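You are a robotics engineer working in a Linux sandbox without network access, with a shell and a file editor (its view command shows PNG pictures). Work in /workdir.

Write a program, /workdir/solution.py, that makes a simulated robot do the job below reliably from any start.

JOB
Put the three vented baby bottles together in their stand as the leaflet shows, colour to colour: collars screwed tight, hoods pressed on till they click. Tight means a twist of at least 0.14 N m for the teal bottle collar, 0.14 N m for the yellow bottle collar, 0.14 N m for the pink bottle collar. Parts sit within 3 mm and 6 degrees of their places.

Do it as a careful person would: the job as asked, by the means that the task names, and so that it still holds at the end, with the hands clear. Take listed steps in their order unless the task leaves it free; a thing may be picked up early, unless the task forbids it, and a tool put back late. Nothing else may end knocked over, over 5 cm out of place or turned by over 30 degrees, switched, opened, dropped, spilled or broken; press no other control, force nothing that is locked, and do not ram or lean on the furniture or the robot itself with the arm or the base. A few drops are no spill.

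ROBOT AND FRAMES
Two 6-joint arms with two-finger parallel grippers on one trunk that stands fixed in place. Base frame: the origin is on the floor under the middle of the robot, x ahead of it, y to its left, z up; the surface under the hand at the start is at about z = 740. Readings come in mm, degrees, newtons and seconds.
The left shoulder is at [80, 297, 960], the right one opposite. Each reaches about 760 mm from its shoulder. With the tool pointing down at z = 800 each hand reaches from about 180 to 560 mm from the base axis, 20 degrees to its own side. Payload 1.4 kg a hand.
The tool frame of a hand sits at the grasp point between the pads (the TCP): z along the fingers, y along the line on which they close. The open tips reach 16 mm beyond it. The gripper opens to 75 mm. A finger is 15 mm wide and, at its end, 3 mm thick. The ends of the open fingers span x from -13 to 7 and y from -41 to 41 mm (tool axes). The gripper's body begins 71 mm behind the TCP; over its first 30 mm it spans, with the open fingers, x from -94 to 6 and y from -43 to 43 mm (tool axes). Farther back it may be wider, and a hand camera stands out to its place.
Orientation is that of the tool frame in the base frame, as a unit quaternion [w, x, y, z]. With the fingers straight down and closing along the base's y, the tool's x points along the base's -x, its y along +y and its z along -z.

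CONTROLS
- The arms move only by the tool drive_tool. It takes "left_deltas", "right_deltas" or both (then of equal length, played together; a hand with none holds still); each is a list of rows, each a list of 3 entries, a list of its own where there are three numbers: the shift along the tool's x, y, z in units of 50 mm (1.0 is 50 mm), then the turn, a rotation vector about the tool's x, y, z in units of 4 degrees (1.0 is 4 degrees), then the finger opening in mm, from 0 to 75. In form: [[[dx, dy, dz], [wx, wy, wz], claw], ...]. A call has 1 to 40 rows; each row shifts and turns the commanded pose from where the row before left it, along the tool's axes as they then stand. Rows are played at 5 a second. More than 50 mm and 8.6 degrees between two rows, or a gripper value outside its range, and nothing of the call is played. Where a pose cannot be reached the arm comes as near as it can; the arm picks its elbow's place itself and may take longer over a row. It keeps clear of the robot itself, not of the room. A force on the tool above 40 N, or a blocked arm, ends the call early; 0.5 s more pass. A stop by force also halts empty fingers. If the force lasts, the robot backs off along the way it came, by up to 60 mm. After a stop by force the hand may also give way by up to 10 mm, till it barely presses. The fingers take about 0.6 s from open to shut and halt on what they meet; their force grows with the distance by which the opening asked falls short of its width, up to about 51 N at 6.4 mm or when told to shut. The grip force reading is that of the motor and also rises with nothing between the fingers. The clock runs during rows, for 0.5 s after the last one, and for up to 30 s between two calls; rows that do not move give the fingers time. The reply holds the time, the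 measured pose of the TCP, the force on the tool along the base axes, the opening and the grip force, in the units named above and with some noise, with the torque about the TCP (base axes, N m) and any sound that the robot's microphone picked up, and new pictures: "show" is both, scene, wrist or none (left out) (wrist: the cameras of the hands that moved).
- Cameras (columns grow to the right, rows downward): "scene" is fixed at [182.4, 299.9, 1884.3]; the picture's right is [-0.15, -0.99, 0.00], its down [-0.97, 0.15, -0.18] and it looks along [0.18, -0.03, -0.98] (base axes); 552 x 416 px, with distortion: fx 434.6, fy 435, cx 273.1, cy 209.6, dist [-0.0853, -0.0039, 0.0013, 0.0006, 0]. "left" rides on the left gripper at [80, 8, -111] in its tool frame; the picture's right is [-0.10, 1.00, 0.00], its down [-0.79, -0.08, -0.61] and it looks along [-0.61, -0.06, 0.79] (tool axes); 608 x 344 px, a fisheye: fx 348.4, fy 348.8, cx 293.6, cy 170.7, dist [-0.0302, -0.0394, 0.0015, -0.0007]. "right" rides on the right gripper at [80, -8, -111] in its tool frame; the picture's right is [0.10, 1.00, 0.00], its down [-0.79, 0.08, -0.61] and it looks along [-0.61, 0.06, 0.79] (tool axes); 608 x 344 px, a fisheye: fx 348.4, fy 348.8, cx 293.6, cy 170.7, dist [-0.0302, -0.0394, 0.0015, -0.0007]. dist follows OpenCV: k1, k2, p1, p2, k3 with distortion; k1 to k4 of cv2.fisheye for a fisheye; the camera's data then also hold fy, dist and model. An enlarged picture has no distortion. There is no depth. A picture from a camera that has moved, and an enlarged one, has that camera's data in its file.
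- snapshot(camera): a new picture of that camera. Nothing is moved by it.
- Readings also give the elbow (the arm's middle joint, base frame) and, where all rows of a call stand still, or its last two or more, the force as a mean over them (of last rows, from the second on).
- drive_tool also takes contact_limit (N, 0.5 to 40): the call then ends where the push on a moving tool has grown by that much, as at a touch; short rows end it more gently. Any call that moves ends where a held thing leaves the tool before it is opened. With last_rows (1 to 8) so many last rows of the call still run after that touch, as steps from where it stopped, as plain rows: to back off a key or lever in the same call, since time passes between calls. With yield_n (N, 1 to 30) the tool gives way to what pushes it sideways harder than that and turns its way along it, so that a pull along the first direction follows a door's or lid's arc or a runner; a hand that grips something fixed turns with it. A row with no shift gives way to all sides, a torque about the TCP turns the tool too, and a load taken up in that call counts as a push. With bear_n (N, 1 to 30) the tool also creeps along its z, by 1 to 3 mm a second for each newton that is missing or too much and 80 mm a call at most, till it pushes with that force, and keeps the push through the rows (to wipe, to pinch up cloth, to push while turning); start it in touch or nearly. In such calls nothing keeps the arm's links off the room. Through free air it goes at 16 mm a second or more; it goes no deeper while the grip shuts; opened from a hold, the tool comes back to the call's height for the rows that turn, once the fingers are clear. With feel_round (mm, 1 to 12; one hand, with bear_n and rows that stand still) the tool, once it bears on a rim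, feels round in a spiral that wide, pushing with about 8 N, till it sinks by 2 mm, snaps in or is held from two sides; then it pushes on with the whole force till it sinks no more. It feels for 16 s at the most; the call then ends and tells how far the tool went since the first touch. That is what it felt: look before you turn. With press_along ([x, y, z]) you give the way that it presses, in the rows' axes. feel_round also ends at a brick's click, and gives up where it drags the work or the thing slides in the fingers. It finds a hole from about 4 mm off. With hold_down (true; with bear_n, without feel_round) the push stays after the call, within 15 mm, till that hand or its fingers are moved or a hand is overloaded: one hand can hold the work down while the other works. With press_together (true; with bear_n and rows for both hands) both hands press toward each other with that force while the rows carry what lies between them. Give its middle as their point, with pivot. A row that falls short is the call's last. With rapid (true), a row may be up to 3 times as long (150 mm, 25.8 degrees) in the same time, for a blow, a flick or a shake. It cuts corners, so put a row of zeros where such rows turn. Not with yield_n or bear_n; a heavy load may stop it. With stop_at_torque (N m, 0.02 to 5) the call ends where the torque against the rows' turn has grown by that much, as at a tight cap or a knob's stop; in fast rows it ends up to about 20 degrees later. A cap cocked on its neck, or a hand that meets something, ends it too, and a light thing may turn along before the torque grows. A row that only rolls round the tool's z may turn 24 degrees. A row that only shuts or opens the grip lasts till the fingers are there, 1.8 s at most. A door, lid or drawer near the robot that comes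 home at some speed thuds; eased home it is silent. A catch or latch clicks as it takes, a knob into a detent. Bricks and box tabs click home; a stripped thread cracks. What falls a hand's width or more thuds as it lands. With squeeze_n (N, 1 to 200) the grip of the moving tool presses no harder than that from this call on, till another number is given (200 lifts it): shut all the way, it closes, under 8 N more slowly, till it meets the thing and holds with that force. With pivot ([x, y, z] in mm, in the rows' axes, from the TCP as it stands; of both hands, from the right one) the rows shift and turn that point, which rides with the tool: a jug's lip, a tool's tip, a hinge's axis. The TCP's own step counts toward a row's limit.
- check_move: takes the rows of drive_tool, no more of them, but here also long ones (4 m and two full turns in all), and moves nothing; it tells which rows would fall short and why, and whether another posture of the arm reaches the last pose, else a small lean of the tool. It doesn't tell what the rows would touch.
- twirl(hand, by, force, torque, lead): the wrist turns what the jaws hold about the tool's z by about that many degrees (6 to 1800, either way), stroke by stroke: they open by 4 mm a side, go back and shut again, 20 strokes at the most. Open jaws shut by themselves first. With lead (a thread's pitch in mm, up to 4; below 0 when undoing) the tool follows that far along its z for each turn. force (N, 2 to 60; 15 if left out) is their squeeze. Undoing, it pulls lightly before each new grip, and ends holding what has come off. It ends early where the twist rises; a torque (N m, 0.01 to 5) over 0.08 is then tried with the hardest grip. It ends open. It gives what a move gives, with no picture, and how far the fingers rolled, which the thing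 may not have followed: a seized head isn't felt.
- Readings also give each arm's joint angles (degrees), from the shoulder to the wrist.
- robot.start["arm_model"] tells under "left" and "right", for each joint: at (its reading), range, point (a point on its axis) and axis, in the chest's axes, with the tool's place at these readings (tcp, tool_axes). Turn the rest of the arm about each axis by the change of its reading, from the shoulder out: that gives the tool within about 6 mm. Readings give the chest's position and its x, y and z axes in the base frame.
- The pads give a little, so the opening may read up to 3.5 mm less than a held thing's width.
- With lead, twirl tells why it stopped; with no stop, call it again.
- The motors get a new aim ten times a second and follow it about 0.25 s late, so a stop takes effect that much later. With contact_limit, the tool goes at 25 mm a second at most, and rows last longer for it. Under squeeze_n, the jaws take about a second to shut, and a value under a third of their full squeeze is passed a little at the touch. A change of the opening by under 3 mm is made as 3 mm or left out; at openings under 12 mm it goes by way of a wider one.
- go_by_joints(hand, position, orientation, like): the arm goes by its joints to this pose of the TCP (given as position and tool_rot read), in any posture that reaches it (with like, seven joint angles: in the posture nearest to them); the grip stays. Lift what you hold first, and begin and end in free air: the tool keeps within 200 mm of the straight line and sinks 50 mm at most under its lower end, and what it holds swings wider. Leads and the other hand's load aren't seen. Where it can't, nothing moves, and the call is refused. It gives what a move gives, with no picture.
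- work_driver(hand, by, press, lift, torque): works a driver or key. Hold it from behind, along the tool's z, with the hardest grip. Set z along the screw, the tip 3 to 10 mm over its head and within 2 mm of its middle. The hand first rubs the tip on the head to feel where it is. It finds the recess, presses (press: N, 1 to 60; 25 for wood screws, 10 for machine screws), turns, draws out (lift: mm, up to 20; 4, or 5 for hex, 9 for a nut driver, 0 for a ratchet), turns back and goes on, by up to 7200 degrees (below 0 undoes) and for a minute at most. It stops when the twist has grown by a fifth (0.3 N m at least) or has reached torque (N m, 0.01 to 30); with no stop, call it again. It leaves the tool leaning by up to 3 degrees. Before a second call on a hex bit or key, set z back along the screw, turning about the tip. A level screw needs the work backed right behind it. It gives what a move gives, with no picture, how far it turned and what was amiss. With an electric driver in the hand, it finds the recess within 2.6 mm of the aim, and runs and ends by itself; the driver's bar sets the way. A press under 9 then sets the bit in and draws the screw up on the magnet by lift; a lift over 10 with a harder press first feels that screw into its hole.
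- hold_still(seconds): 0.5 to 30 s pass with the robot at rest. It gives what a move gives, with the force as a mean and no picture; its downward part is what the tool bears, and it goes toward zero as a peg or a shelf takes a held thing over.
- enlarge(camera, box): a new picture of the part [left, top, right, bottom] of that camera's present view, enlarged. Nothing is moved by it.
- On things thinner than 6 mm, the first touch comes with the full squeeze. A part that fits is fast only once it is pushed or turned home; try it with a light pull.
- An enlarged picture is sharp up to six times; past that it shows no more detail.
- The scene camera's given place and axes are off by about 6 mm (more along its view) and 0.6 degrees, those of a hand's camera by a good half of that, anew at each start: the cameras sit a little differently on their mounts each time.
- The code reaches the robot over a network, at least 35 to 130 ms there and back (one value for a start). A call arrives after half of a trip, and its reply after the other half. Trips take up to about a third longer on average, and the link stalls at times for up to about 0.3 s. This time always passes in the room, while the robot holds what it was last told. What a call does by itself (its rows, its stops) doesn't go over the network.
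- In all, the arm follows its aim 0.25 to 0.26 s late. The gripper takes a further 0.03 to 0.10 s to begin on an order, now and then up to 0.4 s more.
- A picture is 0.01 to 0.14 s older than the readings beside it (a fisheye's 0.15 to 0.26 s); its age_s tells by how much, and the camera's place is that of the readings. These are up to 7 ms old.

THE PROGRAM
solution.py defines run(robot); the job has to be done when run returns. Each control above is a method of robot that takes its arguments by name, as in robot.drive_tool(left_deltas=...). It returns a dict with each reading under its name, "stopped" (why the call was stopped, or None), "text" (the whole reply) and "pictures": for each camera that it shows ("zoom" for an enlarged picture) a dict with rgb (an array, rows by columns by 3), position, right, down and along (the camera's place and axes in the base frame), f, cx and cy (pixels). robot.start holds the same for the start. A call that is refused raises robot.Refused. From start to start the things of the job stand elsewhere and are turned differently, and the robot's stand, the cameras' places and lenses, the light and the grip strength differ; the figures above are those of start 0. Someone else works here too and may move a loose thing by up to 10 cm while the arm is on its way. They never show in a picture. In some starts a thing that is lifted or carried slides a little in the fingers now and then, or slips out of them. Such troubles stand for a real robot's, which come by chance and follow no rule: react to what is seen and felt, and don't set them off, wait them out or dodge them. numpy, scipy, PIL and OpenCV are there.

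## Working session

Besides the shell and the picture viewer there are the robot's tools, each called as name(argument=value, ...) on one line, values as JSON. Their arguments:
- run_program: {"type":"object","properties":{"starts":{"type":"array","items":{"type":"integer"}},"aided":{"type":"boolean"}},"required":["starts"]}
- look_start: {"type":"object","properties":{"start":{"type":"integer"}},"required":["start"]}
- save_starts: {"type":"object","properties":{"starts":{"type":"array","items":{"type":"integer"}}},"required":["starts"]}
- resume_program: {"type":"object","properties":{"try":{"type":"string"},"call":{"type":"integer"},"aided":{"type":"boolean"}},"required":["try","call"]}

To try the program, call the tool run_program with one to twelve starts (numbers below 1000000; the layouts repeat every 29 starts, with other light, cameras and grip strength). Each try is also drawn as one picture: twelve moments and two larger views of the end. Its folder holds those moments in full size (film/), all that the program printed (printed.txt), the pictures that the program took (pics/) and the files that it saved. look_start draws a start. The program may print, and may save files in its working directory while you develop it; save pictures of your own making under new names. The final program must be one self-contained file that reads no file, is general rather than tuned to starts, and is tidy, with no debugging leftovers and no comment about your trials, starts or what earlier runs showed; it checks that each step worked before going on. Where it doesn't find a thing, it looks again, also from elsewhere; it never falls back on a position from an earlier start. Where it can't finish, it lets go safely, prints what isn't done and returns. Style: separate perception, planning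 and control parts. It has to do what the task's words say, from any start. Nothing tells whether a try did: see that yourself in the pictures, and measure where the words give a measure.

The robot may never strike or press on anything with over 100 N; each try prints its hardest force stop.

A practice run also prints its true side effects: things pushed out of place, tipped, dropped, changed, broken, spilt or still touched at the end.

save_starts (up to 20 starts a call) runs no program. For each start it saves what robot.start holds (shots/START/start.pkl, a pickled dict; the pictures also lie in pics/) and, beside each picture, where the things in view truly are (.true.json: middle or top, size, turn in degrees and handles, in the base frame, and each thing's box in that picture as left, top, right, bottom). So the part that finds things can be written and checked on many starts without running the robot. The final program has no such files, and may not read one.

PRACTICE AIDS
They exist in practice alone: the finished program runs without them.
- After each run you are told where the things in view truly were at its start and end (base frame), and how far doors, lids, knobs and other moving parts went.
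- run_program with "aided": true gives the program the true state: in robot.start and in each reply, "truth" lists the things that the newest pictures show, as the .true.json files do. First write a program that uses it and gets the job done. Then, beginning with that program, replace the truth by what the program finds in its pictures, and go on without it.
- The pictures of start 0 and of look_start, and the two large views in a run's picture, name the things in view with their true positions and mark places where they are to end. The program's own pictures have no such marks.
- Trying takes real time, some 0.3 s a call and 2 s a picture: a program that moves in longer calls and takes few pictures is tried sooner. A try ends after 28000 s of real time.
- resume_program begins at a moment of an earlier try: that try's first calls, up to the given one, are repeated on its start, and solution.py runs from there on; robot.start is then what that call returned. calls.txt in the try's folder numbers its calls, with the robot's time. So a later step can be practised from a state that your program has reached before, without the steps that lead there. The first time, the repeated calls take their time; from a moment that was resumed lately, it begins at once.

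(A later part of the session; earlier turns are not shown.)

run_program(starts=[89,181,237,269,301,331,362,395], aided=true)

```text
start 89: the program ran to its end; ended at 1519 s after 728 calls; force stops 0; side effects: none; picture: runs/045_start89/film.png
truly, at the start (base frame, mm): bottle stand middle [483.0, 249.0, 756.0], turned -94.0 degrees; teal vented bottle middle [452.0, 462.0, 794.0], turned -39.0 degrees; vent tube middle [541.0, 517.0, 783.0], turned 170.0 degrees; latex teat middle [670.0, 71.0, 760.0], turned -135.0 degrees; yellow vented bottle middle [331.0, 459.0, 794.0], turned -174.0 degrees; vent tube middle [573.0, 646.0, 783.0], turned 140.0 degrees; latex teat middle [353.0, 130.0, 760.0], turned -18.0 degrees; pink vented bottle middle [377.0, 355.0, 794.0], turned -26.0 degrees; vent tube middle [498.0, 663.0, 783.0], turned 60.0 degrees; latex teat middle [451.0, 49.0, 760.0], turned 174.0 degrees; teal bottle collar middle [631.0, -112.0, 750.0], turned -41.0 degrees; teal teat hood middle [326.0, -215.0, 762.0], turned 124.0 degrees; yellow bottle collar middle [599.0, 229.0, 750.0], turned -112.0 degrees; yellow teat hood middle [459.0, -40.0, 762.0], turned 81.0 degrees; pink bottle collar middle [306.0, 222.0, 750.0], turned -14.0 degrees; pink teat hood middle [556.0, -241.0, 762.0], turned 33.0 degrees
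truly, at the end (base frame, mm): bottle stand middle [483.0, 249.0, 756.0], turned -94.0 degrees; teal vented bottle middle [487.0, 329.0, 802.0], turned -176.0 degrees; vent tube middle [483.0, 251.0, 827.0], turned 77.0 degrees; latex teat middle [476.0, 168.0, 878.0], turned 146.0 degrees; yellow vented bottle middle [483.0, 250.0, 802.0], turned 41.0 degrees; vent tube middle [476.0, 168.0, 827.0], turned 32.0 degrees; latex teat middle [483.0, 251.0, 878.0], turned -51.0 degrees; pink vented bottle middle [477.0, 169.0, 802.0], turned -142.0 degrees; vent tube middle [488.0, 329.0, 827.0], turned -95.0 degrees; latex teat middle [488.0, 330.0, 878.0], turned 73.0 degrees; teal bottle collar middle [487.0, 329.0, 855.0], turned 49.0 degrees; teal teat hood middle [487.0, 329.0, 881.0], turned -166.0 degrees; yellow bottle collar middle [483.0, 250.0, 855.0], turned -55.0 degrees; yellow teat hood middle [483.0, 250.0, 881.0], turned 159.0 degrees; pink bottle collar middle [477.0, 169.0, 855.0], turned 99.0 degrees; pink teat hood middle [477.0, 169.0, 881.0], turned 75.0 degrees
Trying again: the teat is not to be seen in front of the hand.
All three bottles are put together.

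start 181: the program ran to its end; ended at 2013 s after 966 calls; force stops 0; side effects: none; picture: runs/045_start181/film.png
truly, at the start (base frame, mm): bottle stand middle [459.0, 205.0, 756.0], turned 96.0 degrees; teal vented bottle middle [640.0, 547.0, 794.0], turned 164.0 degrees; vent tube middle [413.0, 560.0, 783.0], turned 178.0 degrees; latex teat middle [344.0, -47.0, 760.0], turned 3.0 degrees; yellow vented bottle middle [281.0, 353.0, 794.0], turned -107.0 degrees; vent tube middle [562.0, 387.0, 783.0], turned -41.0 degrees; latex teat middle [565.0, 33.0, 760.0], turned 116.0 degrees; pink vented bottle middle [273.0, 564.0, 794.0], turned 169.0 degrees; vent tube middle [590.0, 305.0, 783.0], turned -161.0 degrees; latex teat middle [254.0, -125.0, 760.0], turned 116.0 degrees; teal bottle collar middle [346.0, -179.0, 750.0], turned 101.0 degrees; teal teat hood middle [290.0, 125.0, 762.0], turned 138.0 degrees; yellow bottle collar middle [334.0, 20.0, 750.0], turned 179.0 degrees; yellow teat hood middle [471.0, -68.0, 762.0], turned -55.0 degrees; pink bottle collar middle [598.0, -132.0, 750.0], turned -149.0 degrees; pink teat hood middle [437.0, -203.0, 762.0], turned 107.0 degrees
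truly, at the end (base frame, mm): bottle stand middle [459.0, 205.0, 756.0], turned 96.0 degrees; teal vented bottle middle [468.0, 125.0, 802.0], turned 45.0 degrees; vent tube middle [452.0, 284.0, 827.0], turned 173.0 degrees; latex teat middle [469.0, 125.0, 878.0], turned -36.0 degrees; yellow vented bottle middle [460.0, 205.0, 802.0], turned 50.0 degrees; vent tube middle [469.0, 125.0, 827.0], turned -135.0 degrees; latex teat middle [302.0, 214.0, 752.0], turned 172.0 degrees; pink vented bottle middle [451.0, 284.0, 802.0], turned 173.0 degrees; vent tube middle [460.0, 206.0, 827.0], turned 132.0 degrees; latex teat middle [460.0, 206.0, 878.0], turned 144.0 degrees; teal bottle collar middle [468.0, 125.0, 855.0], turned -126.0 degrees; teal teat hood middle [290.0, 125.0, 762.0], turned 138.0 degrees; yellow bottle collar middle [460.0, 205.0, 855.0], turned -35.0 degrees; yellow teat hood middle [471.0, -68.0, 762.0], turned -55.0 degrees; pink bottle collar middle [382.0, -16.0, 765.0], turned 135.0 degrees; pink teat hood middle [437.0, -203.0, 762.0], turned 107.0 degrees
Trying again: the teat doesn't sit right.
Trying again: the teat doesn't sit right.
Trying again: there is no way to take the teat where it seems to be.
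Trying again: there is no way to take the teat where it seems to be.
Trying again: there is no way to take the teat where it seems to be.
Trying again: there is no way to take the teat where it seems to be.
Trying again: there is no way to take the teat where it seems to be.
Trying again: there is no way to take the teat where it seems to be.
Trying again: there is no way to take the teat where it seems to be.
Trying again: there is no way to take the teat where it seems to be.
Trying again: there is no way to take the teat where it seems to be.
Trying again: there is no way to take the teat where it seems to be.
Trying again: there is no way to take the teat where it seems to be.
Trying again: there is no way to take the teat where it seems to be.
Trying again: there is no way to take the teat where it seems to be.
Trying again: there is no way to take the teat where it seems to be.
Trying again: there is no way to take the teat where it seems to be.
Trying again: there is no way to take the teat where it seems to be.
Trying again: there is no way to take the teat where it seems to be.
Trying again: there is no way to take the teat where it seems to be.
Trying again: there is no way to take the teat where it seems to be.
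Trying again: there is no way to take the teat where it seems to be.
Trying again: there is no way to take the teat where it seems to be.
Trying again: there is no way to take the teat where it seems to be.
Stopping: the teats take too many tries
Not done: pink teat, pink collar, teal hood, yellow hood, pink hood.

start 237: the program ran to its end; ended at 1750 s after 828 calls; force stops 0; side effects: none; picture: runs/045_start237/film.png
truly, at the start (base frame, mm): bottle stand middle [479.0, 170.0, 756.0], turned 78.0 degrees; teal vented bottle middle [700.0, 421.0, 794.0], turned -168.0 degrees; vent tube middle [500.0, 525.0, 798.0], turned 37.0 degrees; latex teat middle [669.0, -212.0, 760.0], turned -78.0 degrees; yellow vented bottle middle [268.0, 161.0, 794.0], turned 127.0 degrees; vent tube middle [317.0, 496.0, 783.0], turned 6.0 degrees; latex teat middle [530.0, -214.0, 760.0], turned -71.0 degrees; pink vented bottle middle [399.0, 440.0, 794.0], turned -96.0 degrees; vent tube middle [418.0, 541.0, 783.0], turned 8.0 degrees; latex teat middle [615.0, -103.0, 760.0], turned -75.0 degrees; teal bottle collar middle [386.0, -24.0, 750.0], turned -153.0 degrees; teal teat hood middle [268.0, -187.0, 762.0], turned 16.0 degrees; yellow bottle collar middle [255.0, 70.0, 750.0], turned -39.0 degrees; yellow teat hood middle [487.0, -87.0, 762.0], turned -68.0 degrees; pink bottle collar middle [346.0, -303.0, 750.0], turned 124.0 degrees; pink teat hood middle [353.0, 115.0, 762.0], turned -180.0 degrees
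truly, at the end (base frame, mm): bottle stand middle [479.0, 170.0, 756.0], turned 78.0 degrees; teal vented bottle middle [462.0, 91.0, 802.0], turned 154.0 degrees; vent tube middle [463.0, 91.0, 827.0], turned -98.0 degrees; yellow vented bottle middle [479.0, 170.0, 802.0], turned 47.0 degrees; vent tube middle [480.0, 170.0, 827.0], turned -95.0 degrees; pink vented bottle middle [496.0, 248.0, 802.0], turned 173.0 degrees; vent tube middle [496.0, 249.0, 827.0], turned -98.0 degrees; teal bottle collar middle [462.0, 91.0, 855.0], turned -47.0 degrees; teal teat hood middle [462.0, 91.0, 881.0], turned 35.0 degrees; yellow bottle collar middle [479.0, 170.0, 855.0], turned 151.0 degrees; yellow teat hood middle [479.0, 170.0, 881.0], turned -26.0 degrees; pink bottle collar middle [496.0, 248.0, 855.0], turned -57.0 degrees; pink teat hood middle [496.0, 248.0, 881.0], turned -155.0 degrees; vent drying holder middle [507.0, 425.0, 781.0], turned -91.0 degrees
Trying again: the fingers missed the vent and stopped 0 mm apart.
Trying again: the vent is not where it was.
Trying again: the vent is not where it was.
All three bottles are put together.

start 269: the program ran to its end; ended at 2638 s after 1180 calls; force stops 0; side effects: none; picture: runs/045_start269/film.png
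truly, at the start (base frame, mm): bottle stand middle [380.0, 82.0, 756.0], turned -135.0 degrees; teal vented bottle middle [309.0, 255.0, 794.0], turned 156.0 degrees; vent tube middle [497.0, 463.0, 783.0], turned -175.0 degrees; latex teat middle [602.0, -24.0, 760.0], turned 178.0 degrees; yellow vented bottle middle [616.0, 281.0, 794.0], turned 0.0 degrees; vent tube middle [457.0, 548.0, 783.0], turned 83.0 degrees; latex teat middle [452.0, -114.0, 760.0], turned -105.0 degrees; pink vented bottle middle [406.0, 318.0, 794.0], turned 163.0 degrees; vent tube middle [636.0, 481.0, 783.0], turned -3.0 degrees; latex teat middle [385.0, -146.0, 760.0], turned -1.0 degrees; teal bottle collar middle [524.0, 262.0, 750.0], turned 58.0 degrees; teal teat hood middle [586.0, 63.0, 762.0], turned -77.0 degrees; yellow bottle collar middle [302.0, -218.0, 750.0], turned 111.0 degrees; yellow teat hood middle [428.0, -323.0, 762.0], turned 50.0 degrees; pink bottle collar middle [611.0, -98.0, 750.0], turned -63.0 degrees; pink teat hood middle [509.0, -227.0, 762.0], turned 150.0 degrees
truly, at the end (base frame, mm): bottle stand middle [394.0, 84.0, 756.0], turned -134.0 degrees; teal vented bottle middle [451.0, 142.0, 802.0], turned 0.0 degrees; latex teat middle [339.0, 27.0, 878.0], turned 148.0 degrees; yellow vented bottle middle [394.0, 85.0, 802.0], turned -87.0 degrees; latex teat middle [394.0, 86.0, 878.0], turned -170.0 degrees; pink vented bottle middle [338.0, 27.0, 802.0], turned 12.0 degrees; latex teat middle [450.0, 143.0, 878.0], turned -42.0 degrees; teal bottle collar middle [451.0, 142.0, 855.0], turned -178.0 degrees; teal teat hood middle [586.0, 63.0, 762.0], turned -77.0 degrees; yellow bottle collar middle [394.0, 85.0, 855.0], turned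 -105.0 degrees; yellow teat hood middle [428.0, -323.0, 762.0], turned 50.0 degrees; pink bottle collar middle [338.0, 27.0, 855.0], turned 89.0 degrees; pink teat hood middle [509.0, -227.0, 762.0], turned 150.0 degrees
Trying again: the way leads out of reach.
Trying again: the teal bottle is not to be seen in the fingers.
Trying again: the teal bottle is not where it was.
Trying again: stopped in row 7 (left hand): the arm was blocked (forearm on something outside); the commanded pose is now the measured one.
Trying again: stopped in row 9 (left hand): the arm was blocked (forearm on something outside); the commanded pose is now the measured one.
Trying again: stopped in row 9 (left hand): the arm was blocked (forearm on something outside); the commanded pose is now the measured one.
Trying again: stopped in row 9 (left hand): the arm was blocked (forearm on something outside); the commanded pose is now the measured one.
Trying again: stopped in row 9 (left hand): the arm was blocked (forearm on something outside); the commanded pose is now the measured one.
Trying again: stopped in row 9 (left hand): the arm was blocked (forearm on something outside); the commanded pose is now the measured one.
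Trying again: stopped in row 9 (left hand): the arm was blocked (forearm on something outside); the commanded pose is now the measured one.
Trying again: the teal bottle is not where it was.
Trying again: the teal bottle is not where it was.
Trying again: no bottle is to be seen.
Trying again: stopped in row 10 (left hand): the arm was blocked (forearm on something outside); the commanded pose is now the measured one.
Trying again: the vent doesn't sit right.
Trying again: the vent doesn't sit right.
Trying again: the yellow bottle doesn't sit right.
Trying again: the yellow bottle is not where it was.
Trying again: the yellow well is not where it was.
Not done: teal hood, yellow hood, pink hood.

start 301: the program ran to its end; ended at 1743 s after 849 calls; force stops 0; side effects: none; picture: runs/045_start301/film.png
truly, at the start (base frame, mm): bottle stand middle [588.0, 97.0, 756.0], turned -84.0 degrees; teal vented bottle middle [480.0, 252.0, 794.0], turned -156.0 degrees; vent tube middle [515.0, 578.0, 799.0], turned -36.0 degrees; latex teat middle [426.0, 144.0, 760.0], turned 38.0 degrees; yellow vented bottle middle [370.0, 342.0, 794.0], turned -139.0 degrees; vent tube middle [589.0, 380.0, 783.0], turned 153.0 degrees; latex teat middle [330.0, 36.0, 760.0], turned -86.0 degrees; pink vented bottle middle [353.0, 440.0, 794.0], turned 91.0 degrees; vent tube middle [649.0, 476.0, 783.0], turned -46.0 degrees; latex teat middle [531.0, -114.0, 760.0], turned 89.0 degrees; teal bottle collar middle [373.0, -75.0, 750.0], turned 67.0 degrees; teal teat hood middle [605.0, -279.0, 762.0], turned 49.0 degrees; yellow bottle collar middle [340.0, 114.0, 750.0], turned 80.0 degrees; yellow teat hood middle [614.0, -150.0, 762.0], turned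 119.0 degrees; pink bottle collar middle [367.0, -223.0, 750.0], turned -114.0 degrees; pink teat hood middle [513.0, -240.0, 762.0], turned -176.0 degrees
truly, at the end (base frame, mm): bottle stand middle [588.0, 97.0, 756.0], turned -84.0 degrees; teal vented bottle middle [579.0, 177.0, 802.0], turned 155.0 degrees; vent tube middle [579.0, 177.0, 827.0], turned -101.0 degrees; latex teat middle [588.0, 98.0, 878.0], turned -49.0 degrees; yellow vented bottle middle [588.0, 98.0, 802.0], turned 104.0 degrees; vent tube middle [588.0, 98.0, 827.0], turned 56.0 degrees; latex teat middle [579.0, 177.0, 878.0], turned -88.0 degrees; pink vented bottle middle [596.0, 17.0, 802.0], turned 51.0 degrees; vent tube middle [597.0, 18.0, 827.0], turned -133.0 degrees; teal bottle collar middle [579.0, 177.0, 855.0], turned -102.0 degrees; teal teat hood middle [579.0, 177.0, 881.0], turned 115.0 degrees; yellow bottle collar middle [588.0, 98.0, 855.0], turned -128.0 degrees; yellow teat hood middle [588.0, 98.0, 881.0], turned 102.0 degrees; pink bottle collar middle [596.0, 17.0, 854.0], turned 71.0 degrees; pink teat hood middle [596.0, 17.0, 881.0], turned -152.0 degrees
Trying again: the fingers missed the yellow hood and stopped 0 mm apart.
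Trying again: the yellow hood is not where it was.
All three bottles are put together.

start 331: the program ran to its end; ended at 1472 s after 686 calls; force stops 0; side effects: none; picture: runs/045_start331/film.png
truly, at the start (base frame, mm): bottle stand middle [360.0, 34.0, 756.0], turned -177.0 degrees; teal vented bottle middle [344.0, 199.0, 794.0], turned -146.0 degrees; vent tube middle [347.0, 519.0, 783.0], turned 118.0 degrees; latex teat middle [351.0, -292.0, 760.0], turned -161.0 degrees; yellow vented bottle middle [394.0, 435.0, 794.0], turned -116.0 degrees; vent tube middle [529.0, 510.0, 783.0], turned -34.0 degrees; latex teat middle [515.0, -285.0, 760.0], turned 100.0 degrees; pink vented bottle middle [558.0, 250.0, 794.0], turned 53.0 degrees; vent tube middle [362.0, 296.0, 783.0], turned -21.0 degrees; latex teat middle [367.0, -158.0, 760.0], turned 140.0 degrees; teal bottle collar middle [576.0, 123.0, 750.0], turned -27.0 degrees; teal teat hood middle [547.0, -17.0, 762.0], turned -110.0 degrees; yellow bottle collar middle [464.0, 197.0, 750.0], turned 102.0 degrees; yellow teat hood middle [479.0, -133.0, 762.0], turned 89.0 degrees; pink bottle collar middle [385.0, -75.0, 750.0], turned -97.0 degrees; pink teat hood middle [231.0, -192.0, 762.0], turned -9.0 degrees
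truly, at the end (base frame, mm): bottle stand middle [360.0, 34.0, 756.0], turned -177.0 degrees; teal vented bottle middle [440.0, 39.0, 802.0], turned 142.0 degrees; vent tube middle [441.0, 39.0, 827.0], turned -15.0 degrees; latex teat middle [280.0, 30.0, 878.0], turned 180.0 degrees; yellow vented bottle middle [360.0, 34.0, 802.0], turned 171.0 degrees; vent tube middle [280.0, 30.0, 827.0], turned -117.0 degrees; latex teat middle [360.0, 35.0, 878.0], turned 74.0 degrees; pink vented bottle middle [281.0, 30.0, 802.0], turned -42.0 degrees; vent tube middle [360.0, 35.0, 827.0], turned -120.0 degrees; latex teat middle [441.0, 39.0, 878.0], turned 83.0 degrees; teal bottle collar middle [440.0, 39.0, 855.0], turned 83.0 degrees; teal teat hood middle [440.0, 39.0, 881.0], turned -116.0 degrees; yellow bottle collar middle [360.0, 34.0, 855.0], turned -133.0 degrees; yellow teat hood middle [360.0, 34.0, 881.0], turned 101.0 degrees; pink bottle collar middle [281.0, 30.0, 854.0], turned 45.0 degrees; pink teat hood middle [281.0, 30.0, 881.0], turned 101.0 degrees
Trying again: the teat is not to be seen in front of the hand.
All three bottles are put together.

start 362: the program ran to its end; ended at 1455 s after 688 calls; force stops 0; side effects: none; picture: runs/045_start362/film.png
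truly, at the start (base frame, mm): bottle stand middle [438.0, 147.0, 756.0], turned -92.0 degrees; teal vented bottle middle [530.0, 585.0, 794.0], turned 43.0 degrees; vent tube middle [355.0, 544.0, 783.0], turned -72.0 degrees; latex teat middle [443.0, -37.0, 760.0], turned 118.0 degrees; yellow vented bottle middle [260.0, 435.0, 794.0], turned 145.0 degrees; vent tube middle [518.0, 366.0, 799.0], turned 19.0 degrees; latex teat middle [537.0, 70.0, 760.0], turned 138.0 degrees; pink vented bottle middle [616.0, 484.0, 794.0], turned -72.0 degrees; vent tube middle [460.0, 314.0, 783.0], turned 6.0 degrees; latex teat middle [506.0, -226.0, 760.0], turned 102.0 degrees; teal bottle collar middle [261.0, -319.0, 750.0], turned 170.0 degrees; teal teat hood middle [291.0, 119.0, 762.0], turned -96.0 degrees; yellow bottle collar middle [570.0, 249.0, 750.0], turned -23.0 degrees; yellow teat hood middle [410.0, -304.0, 762.0], turned -126.0 degrees; pink bottle collar middle [395.0, -138.0, 750.0], turned -15.0 degrees; pink teat hood middle [534.0, -149.0, 762.0], turned -141.0 degrees
truly, at the end (base frame, mm): bottle stand middle [437.0, 147.0, 756.0], turned -91.0 degrees; teal vented bottle middle [439.0, 227.0, 802.0], turned -68.0 degrees; vent tube middle [440.0, 228.0, 827.0], turned 178.0 degrees; yellow vented bottle middle [436.0, 146.0, 802.0], turned -31.0 degrees; vent tube middle [434.0, 66.0, 827.0], turned -77.0 degrees; latex teat middle [436.0, 147.0, 878.0], turned 134.0 degrees; pink vented bottle middle [435.0, 67.0, 802.0], turned -121.0 degrees; vent tube middle [436.0, 147.0, 827.0], turned -100.0 degrees; latex teat middle [435.0, 66.0, 878.0], turned 64.0 degrees; teal bottle collar middle [439.0, 227.0, 855.0], turned 11.0 degrees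; teal teat hood middle [439.0, 227.0, 881.0], turned -54.0 degrees; yellow bottle collar middle [436.0, 146.0, 855.0], turned 66.0 degrees; yellow teat hood middle [436.0, 146.0, 881.0], turned -65.0 degrees; pink bottle collar middle [435.0, 67.0, 855.0], turned 104.0 degrees; pink teat hood middle [435.0, 67.0, 881.0], turned -105.0 degrees; vent drying holder middle [517.0, 421.0, 781.0], turned -89.0 degrees
All three bottles are put together.

start 395: the program ran to its end; ended at 2033 s after 984 calls; force stops 0; side effects: none; picture: runs/045_start395/film.png
truly, at the start (base frame, mm): bottle stand middle [626.0, 160.0, 756.0], turned -84.0 degrees; teal vented bottle middle [454.0, 459.0, 794.0], turned 58.0 degrees; vent tube middle [479.0, 303.0, 783.0], turned 139.0 degrees; latex teat middle [412.0, -36.0, 760.0], turned 118.0 degrees; yellow vented bottle middle [391.0, 271.0, 794.0], turned 117.0 degrees; vent tube middle [481.0, 235.0, 783.0], turned 85.0 degrees; latex teat middle [519.0, 8.0, 760.0], turned 24.0 degrees; pink vented bottle middle [500.0, 376.0, 794.0], turned -2.0 degrees; vent tube middle [479.0, 598.0, 783.0], turned -130.0 degrees; latex teat middle [395.0, 144.0, 760.0], turned -105.0 degrees; teal bottle collar middle [413.0, -152.0, 750.0], turned 29.0 degrees; teal teat hood middle [565.0, -75.0, 762.0], turned 174.0 degrees; yellow bottle collar middle [485.0, 170.0, 750.0], turned -174.0 degrees; yellow teat hood middle [658.0, -37.0, 762.0], turned -155.0 degrees; pink bottle collar middle [750.0, -184.0, 750.0], turned -128.0 degrees; pink teat hood middle [418.0, -277.0, 762.0], turned 31.0 degrees
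truly, at the end (base frame, mm): bottle stand middle [623.0, 160.0, 756.0], turned -85.0 degrees; teal vented bottle middle [616.0, 240.0, 802.0], turned -88.0 degrees; vent tube middle [617.0, 240.0, 827.0], turned 46.0 degrees; latex teat middle [623.0, 160.0, 878.0], turned 49.0 degrees; yellow vented bottle middle [623.0, 160.0, 802.0], turned 24.0 degrees; vent tube middle [622.0, 160.0, 827.0], turned -1.0 degrees; latex teat middle [630.0, 80.0, 878.0], turned -79.0 degrees; pink vented bottle middle [630.0, 80.0, 802.0], turned -140.0 degrees; vent tube middle [630.0, 81.0, 827.0], turned 67.0 degrees; teal bottle collar middle [616.0, 240.0, 855.0], turned 165.0 degrees; teal teat hood middle [616.0, 240.0, 881.0], turned -156.0 degrees; yellow bottle collar middle [623.0, 160.0, 854.0], turned -63.0 degrees; yellow teat hood middle [623.0, 160.0, 881.0], turned -107.0 degrees; pink bottle collar middle [630.0, 80.0, 855.0], turned 12.0 degrees; pink teat hood middle [630.0, 80.0, 881.0], turned 74.0 degrees
Trying again: the teat is not to be seen in front of the hand.
Trying again: stopped in row 4 (left hand): the held thing left the tool; the commanded pose is now the measured one.
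Trying again: the pink collar doesn't go home.
Trying again: the pink capped doesn't go home.
All three bottles are put together.
```

```bash
cd /workdir && ls && ls runs | tail -20 && wc -l src/*.py && cat exp/options.py && cat L.sh
```

```text
L.sh
S.sh
__pycache__
crop.py
dev.sh
exp
mk.sh
mont.py
old
pics
runs
shots
solution.py
src
src_032
src_033
src_039
src_040
src_043
src_044
start0
tmp
tr.py
043_start15
043_start17
043_start19
043_start6
044_start119
044_start149
044_start15
044_start181
044_start19
044_start212
044_start59
044_start89
045_start181
045_start237
045_start269
045_start301
045_start331
045_start362
045_start395
045_start89
   196 src/a_geometry.py
   364 src/b_vision.py
   305 src/c_finding.py
   163 src/d_atlas.py
   272 src/e_eyes.py
   325 src/f_planning.py
   181 src/g_control.py
   486 src/h_job.py
  2292 total
#!/bin/bash
# L.sh run_dir from to [exclude regex]
awk -v a=$2 -v b=$3 '{n=substr($1,2)+0} n>=a&&n<=b' runs/$1/log.txt | grep -vE "RECOVER|advance|forget|${4:-XXXX}" | sed 's/  */ /g; s/stand \[[^|]*| //; s/\[ /[/g' | cut -c1-200
```

```bash
cd /workdir && grep -n ">>>" runs/045_start181/log.txt | head -80
```

```text
303:#532 1086s  >>> Trying again: the teat doesn't sit right.
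376:#615 1233s  >>> Trying again: the teat doesn't sit right.
393:#638 1277s  >>> Trying again: there is no way to take the teat where it seems to be.
404:#654 1309s  >>> Trying again: there is no way to take the teat where it seems to be.
414:#669 1343s  >>> Trying again: there is no way to take the teat where it seems to be.
424:#684 1377s  >>> Trying again: there is no way to take the teat where it seems to be.
435:#701 1417s  >>> Trying again: there is no way to take the teat where it seems to be.
446:#718 1454s  >>> Trying again: there is no way to take the teat where it seems to be.
457:#735 1492s  >>> Trying again: there is no way to take the teat where it seems to be.
468:#752 1528s  >>> Trying again: there is no way to take the teat where it seems to be.
478:#767 1560s  >>> Trying again: there is no way to take the teat where it seems to be.
488:#782 1593s  >>> Trying again: there is no way to take the teat where it seems to be.
498:#797 1628s  >>> Trying again: there is no way to take the teat where it seems to be.
508:#812 1662s  >>> Trying again: there is no way to take the teat where it seems to be.
518:#827 1696s  >>> Trying again: there is no way to take the teat where it seems to be.
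528:#842 1730s  >>> Trying again: there is no way to take the teat where it seems to be.
538:#857 1764s  >>> Trying again: there is no way to take the teat where it seems to be.
548:#872 1798s  >>> Trying again: there is no way to take the teat where it seems to be.
558:#887 1832s  >>> Trying again: there is no way to take the teat where it seems to be.
568:#902 1866s  >>> Trying again: there is no way to take the teat where it seems to be.
579:#919 1907s  >>> Trying again: there is no way to take the teat where it seems to be.
589:#934 1938s  >>> Trying again: there is no way to take the teat where it seems to be.
599:#949 1972s  >>> Trying again: there is no way to take the teat where it seems to be.
609:#964 2007s  >>> Trying again: there is no way to take the teat where it seems to be.
611:#966 2013s  >>> Stopping: the teats take too many tries
612:#966 2013s  >>> Not done: pink teat, pink collar, teal hood, yellow hood, pink hood.
```

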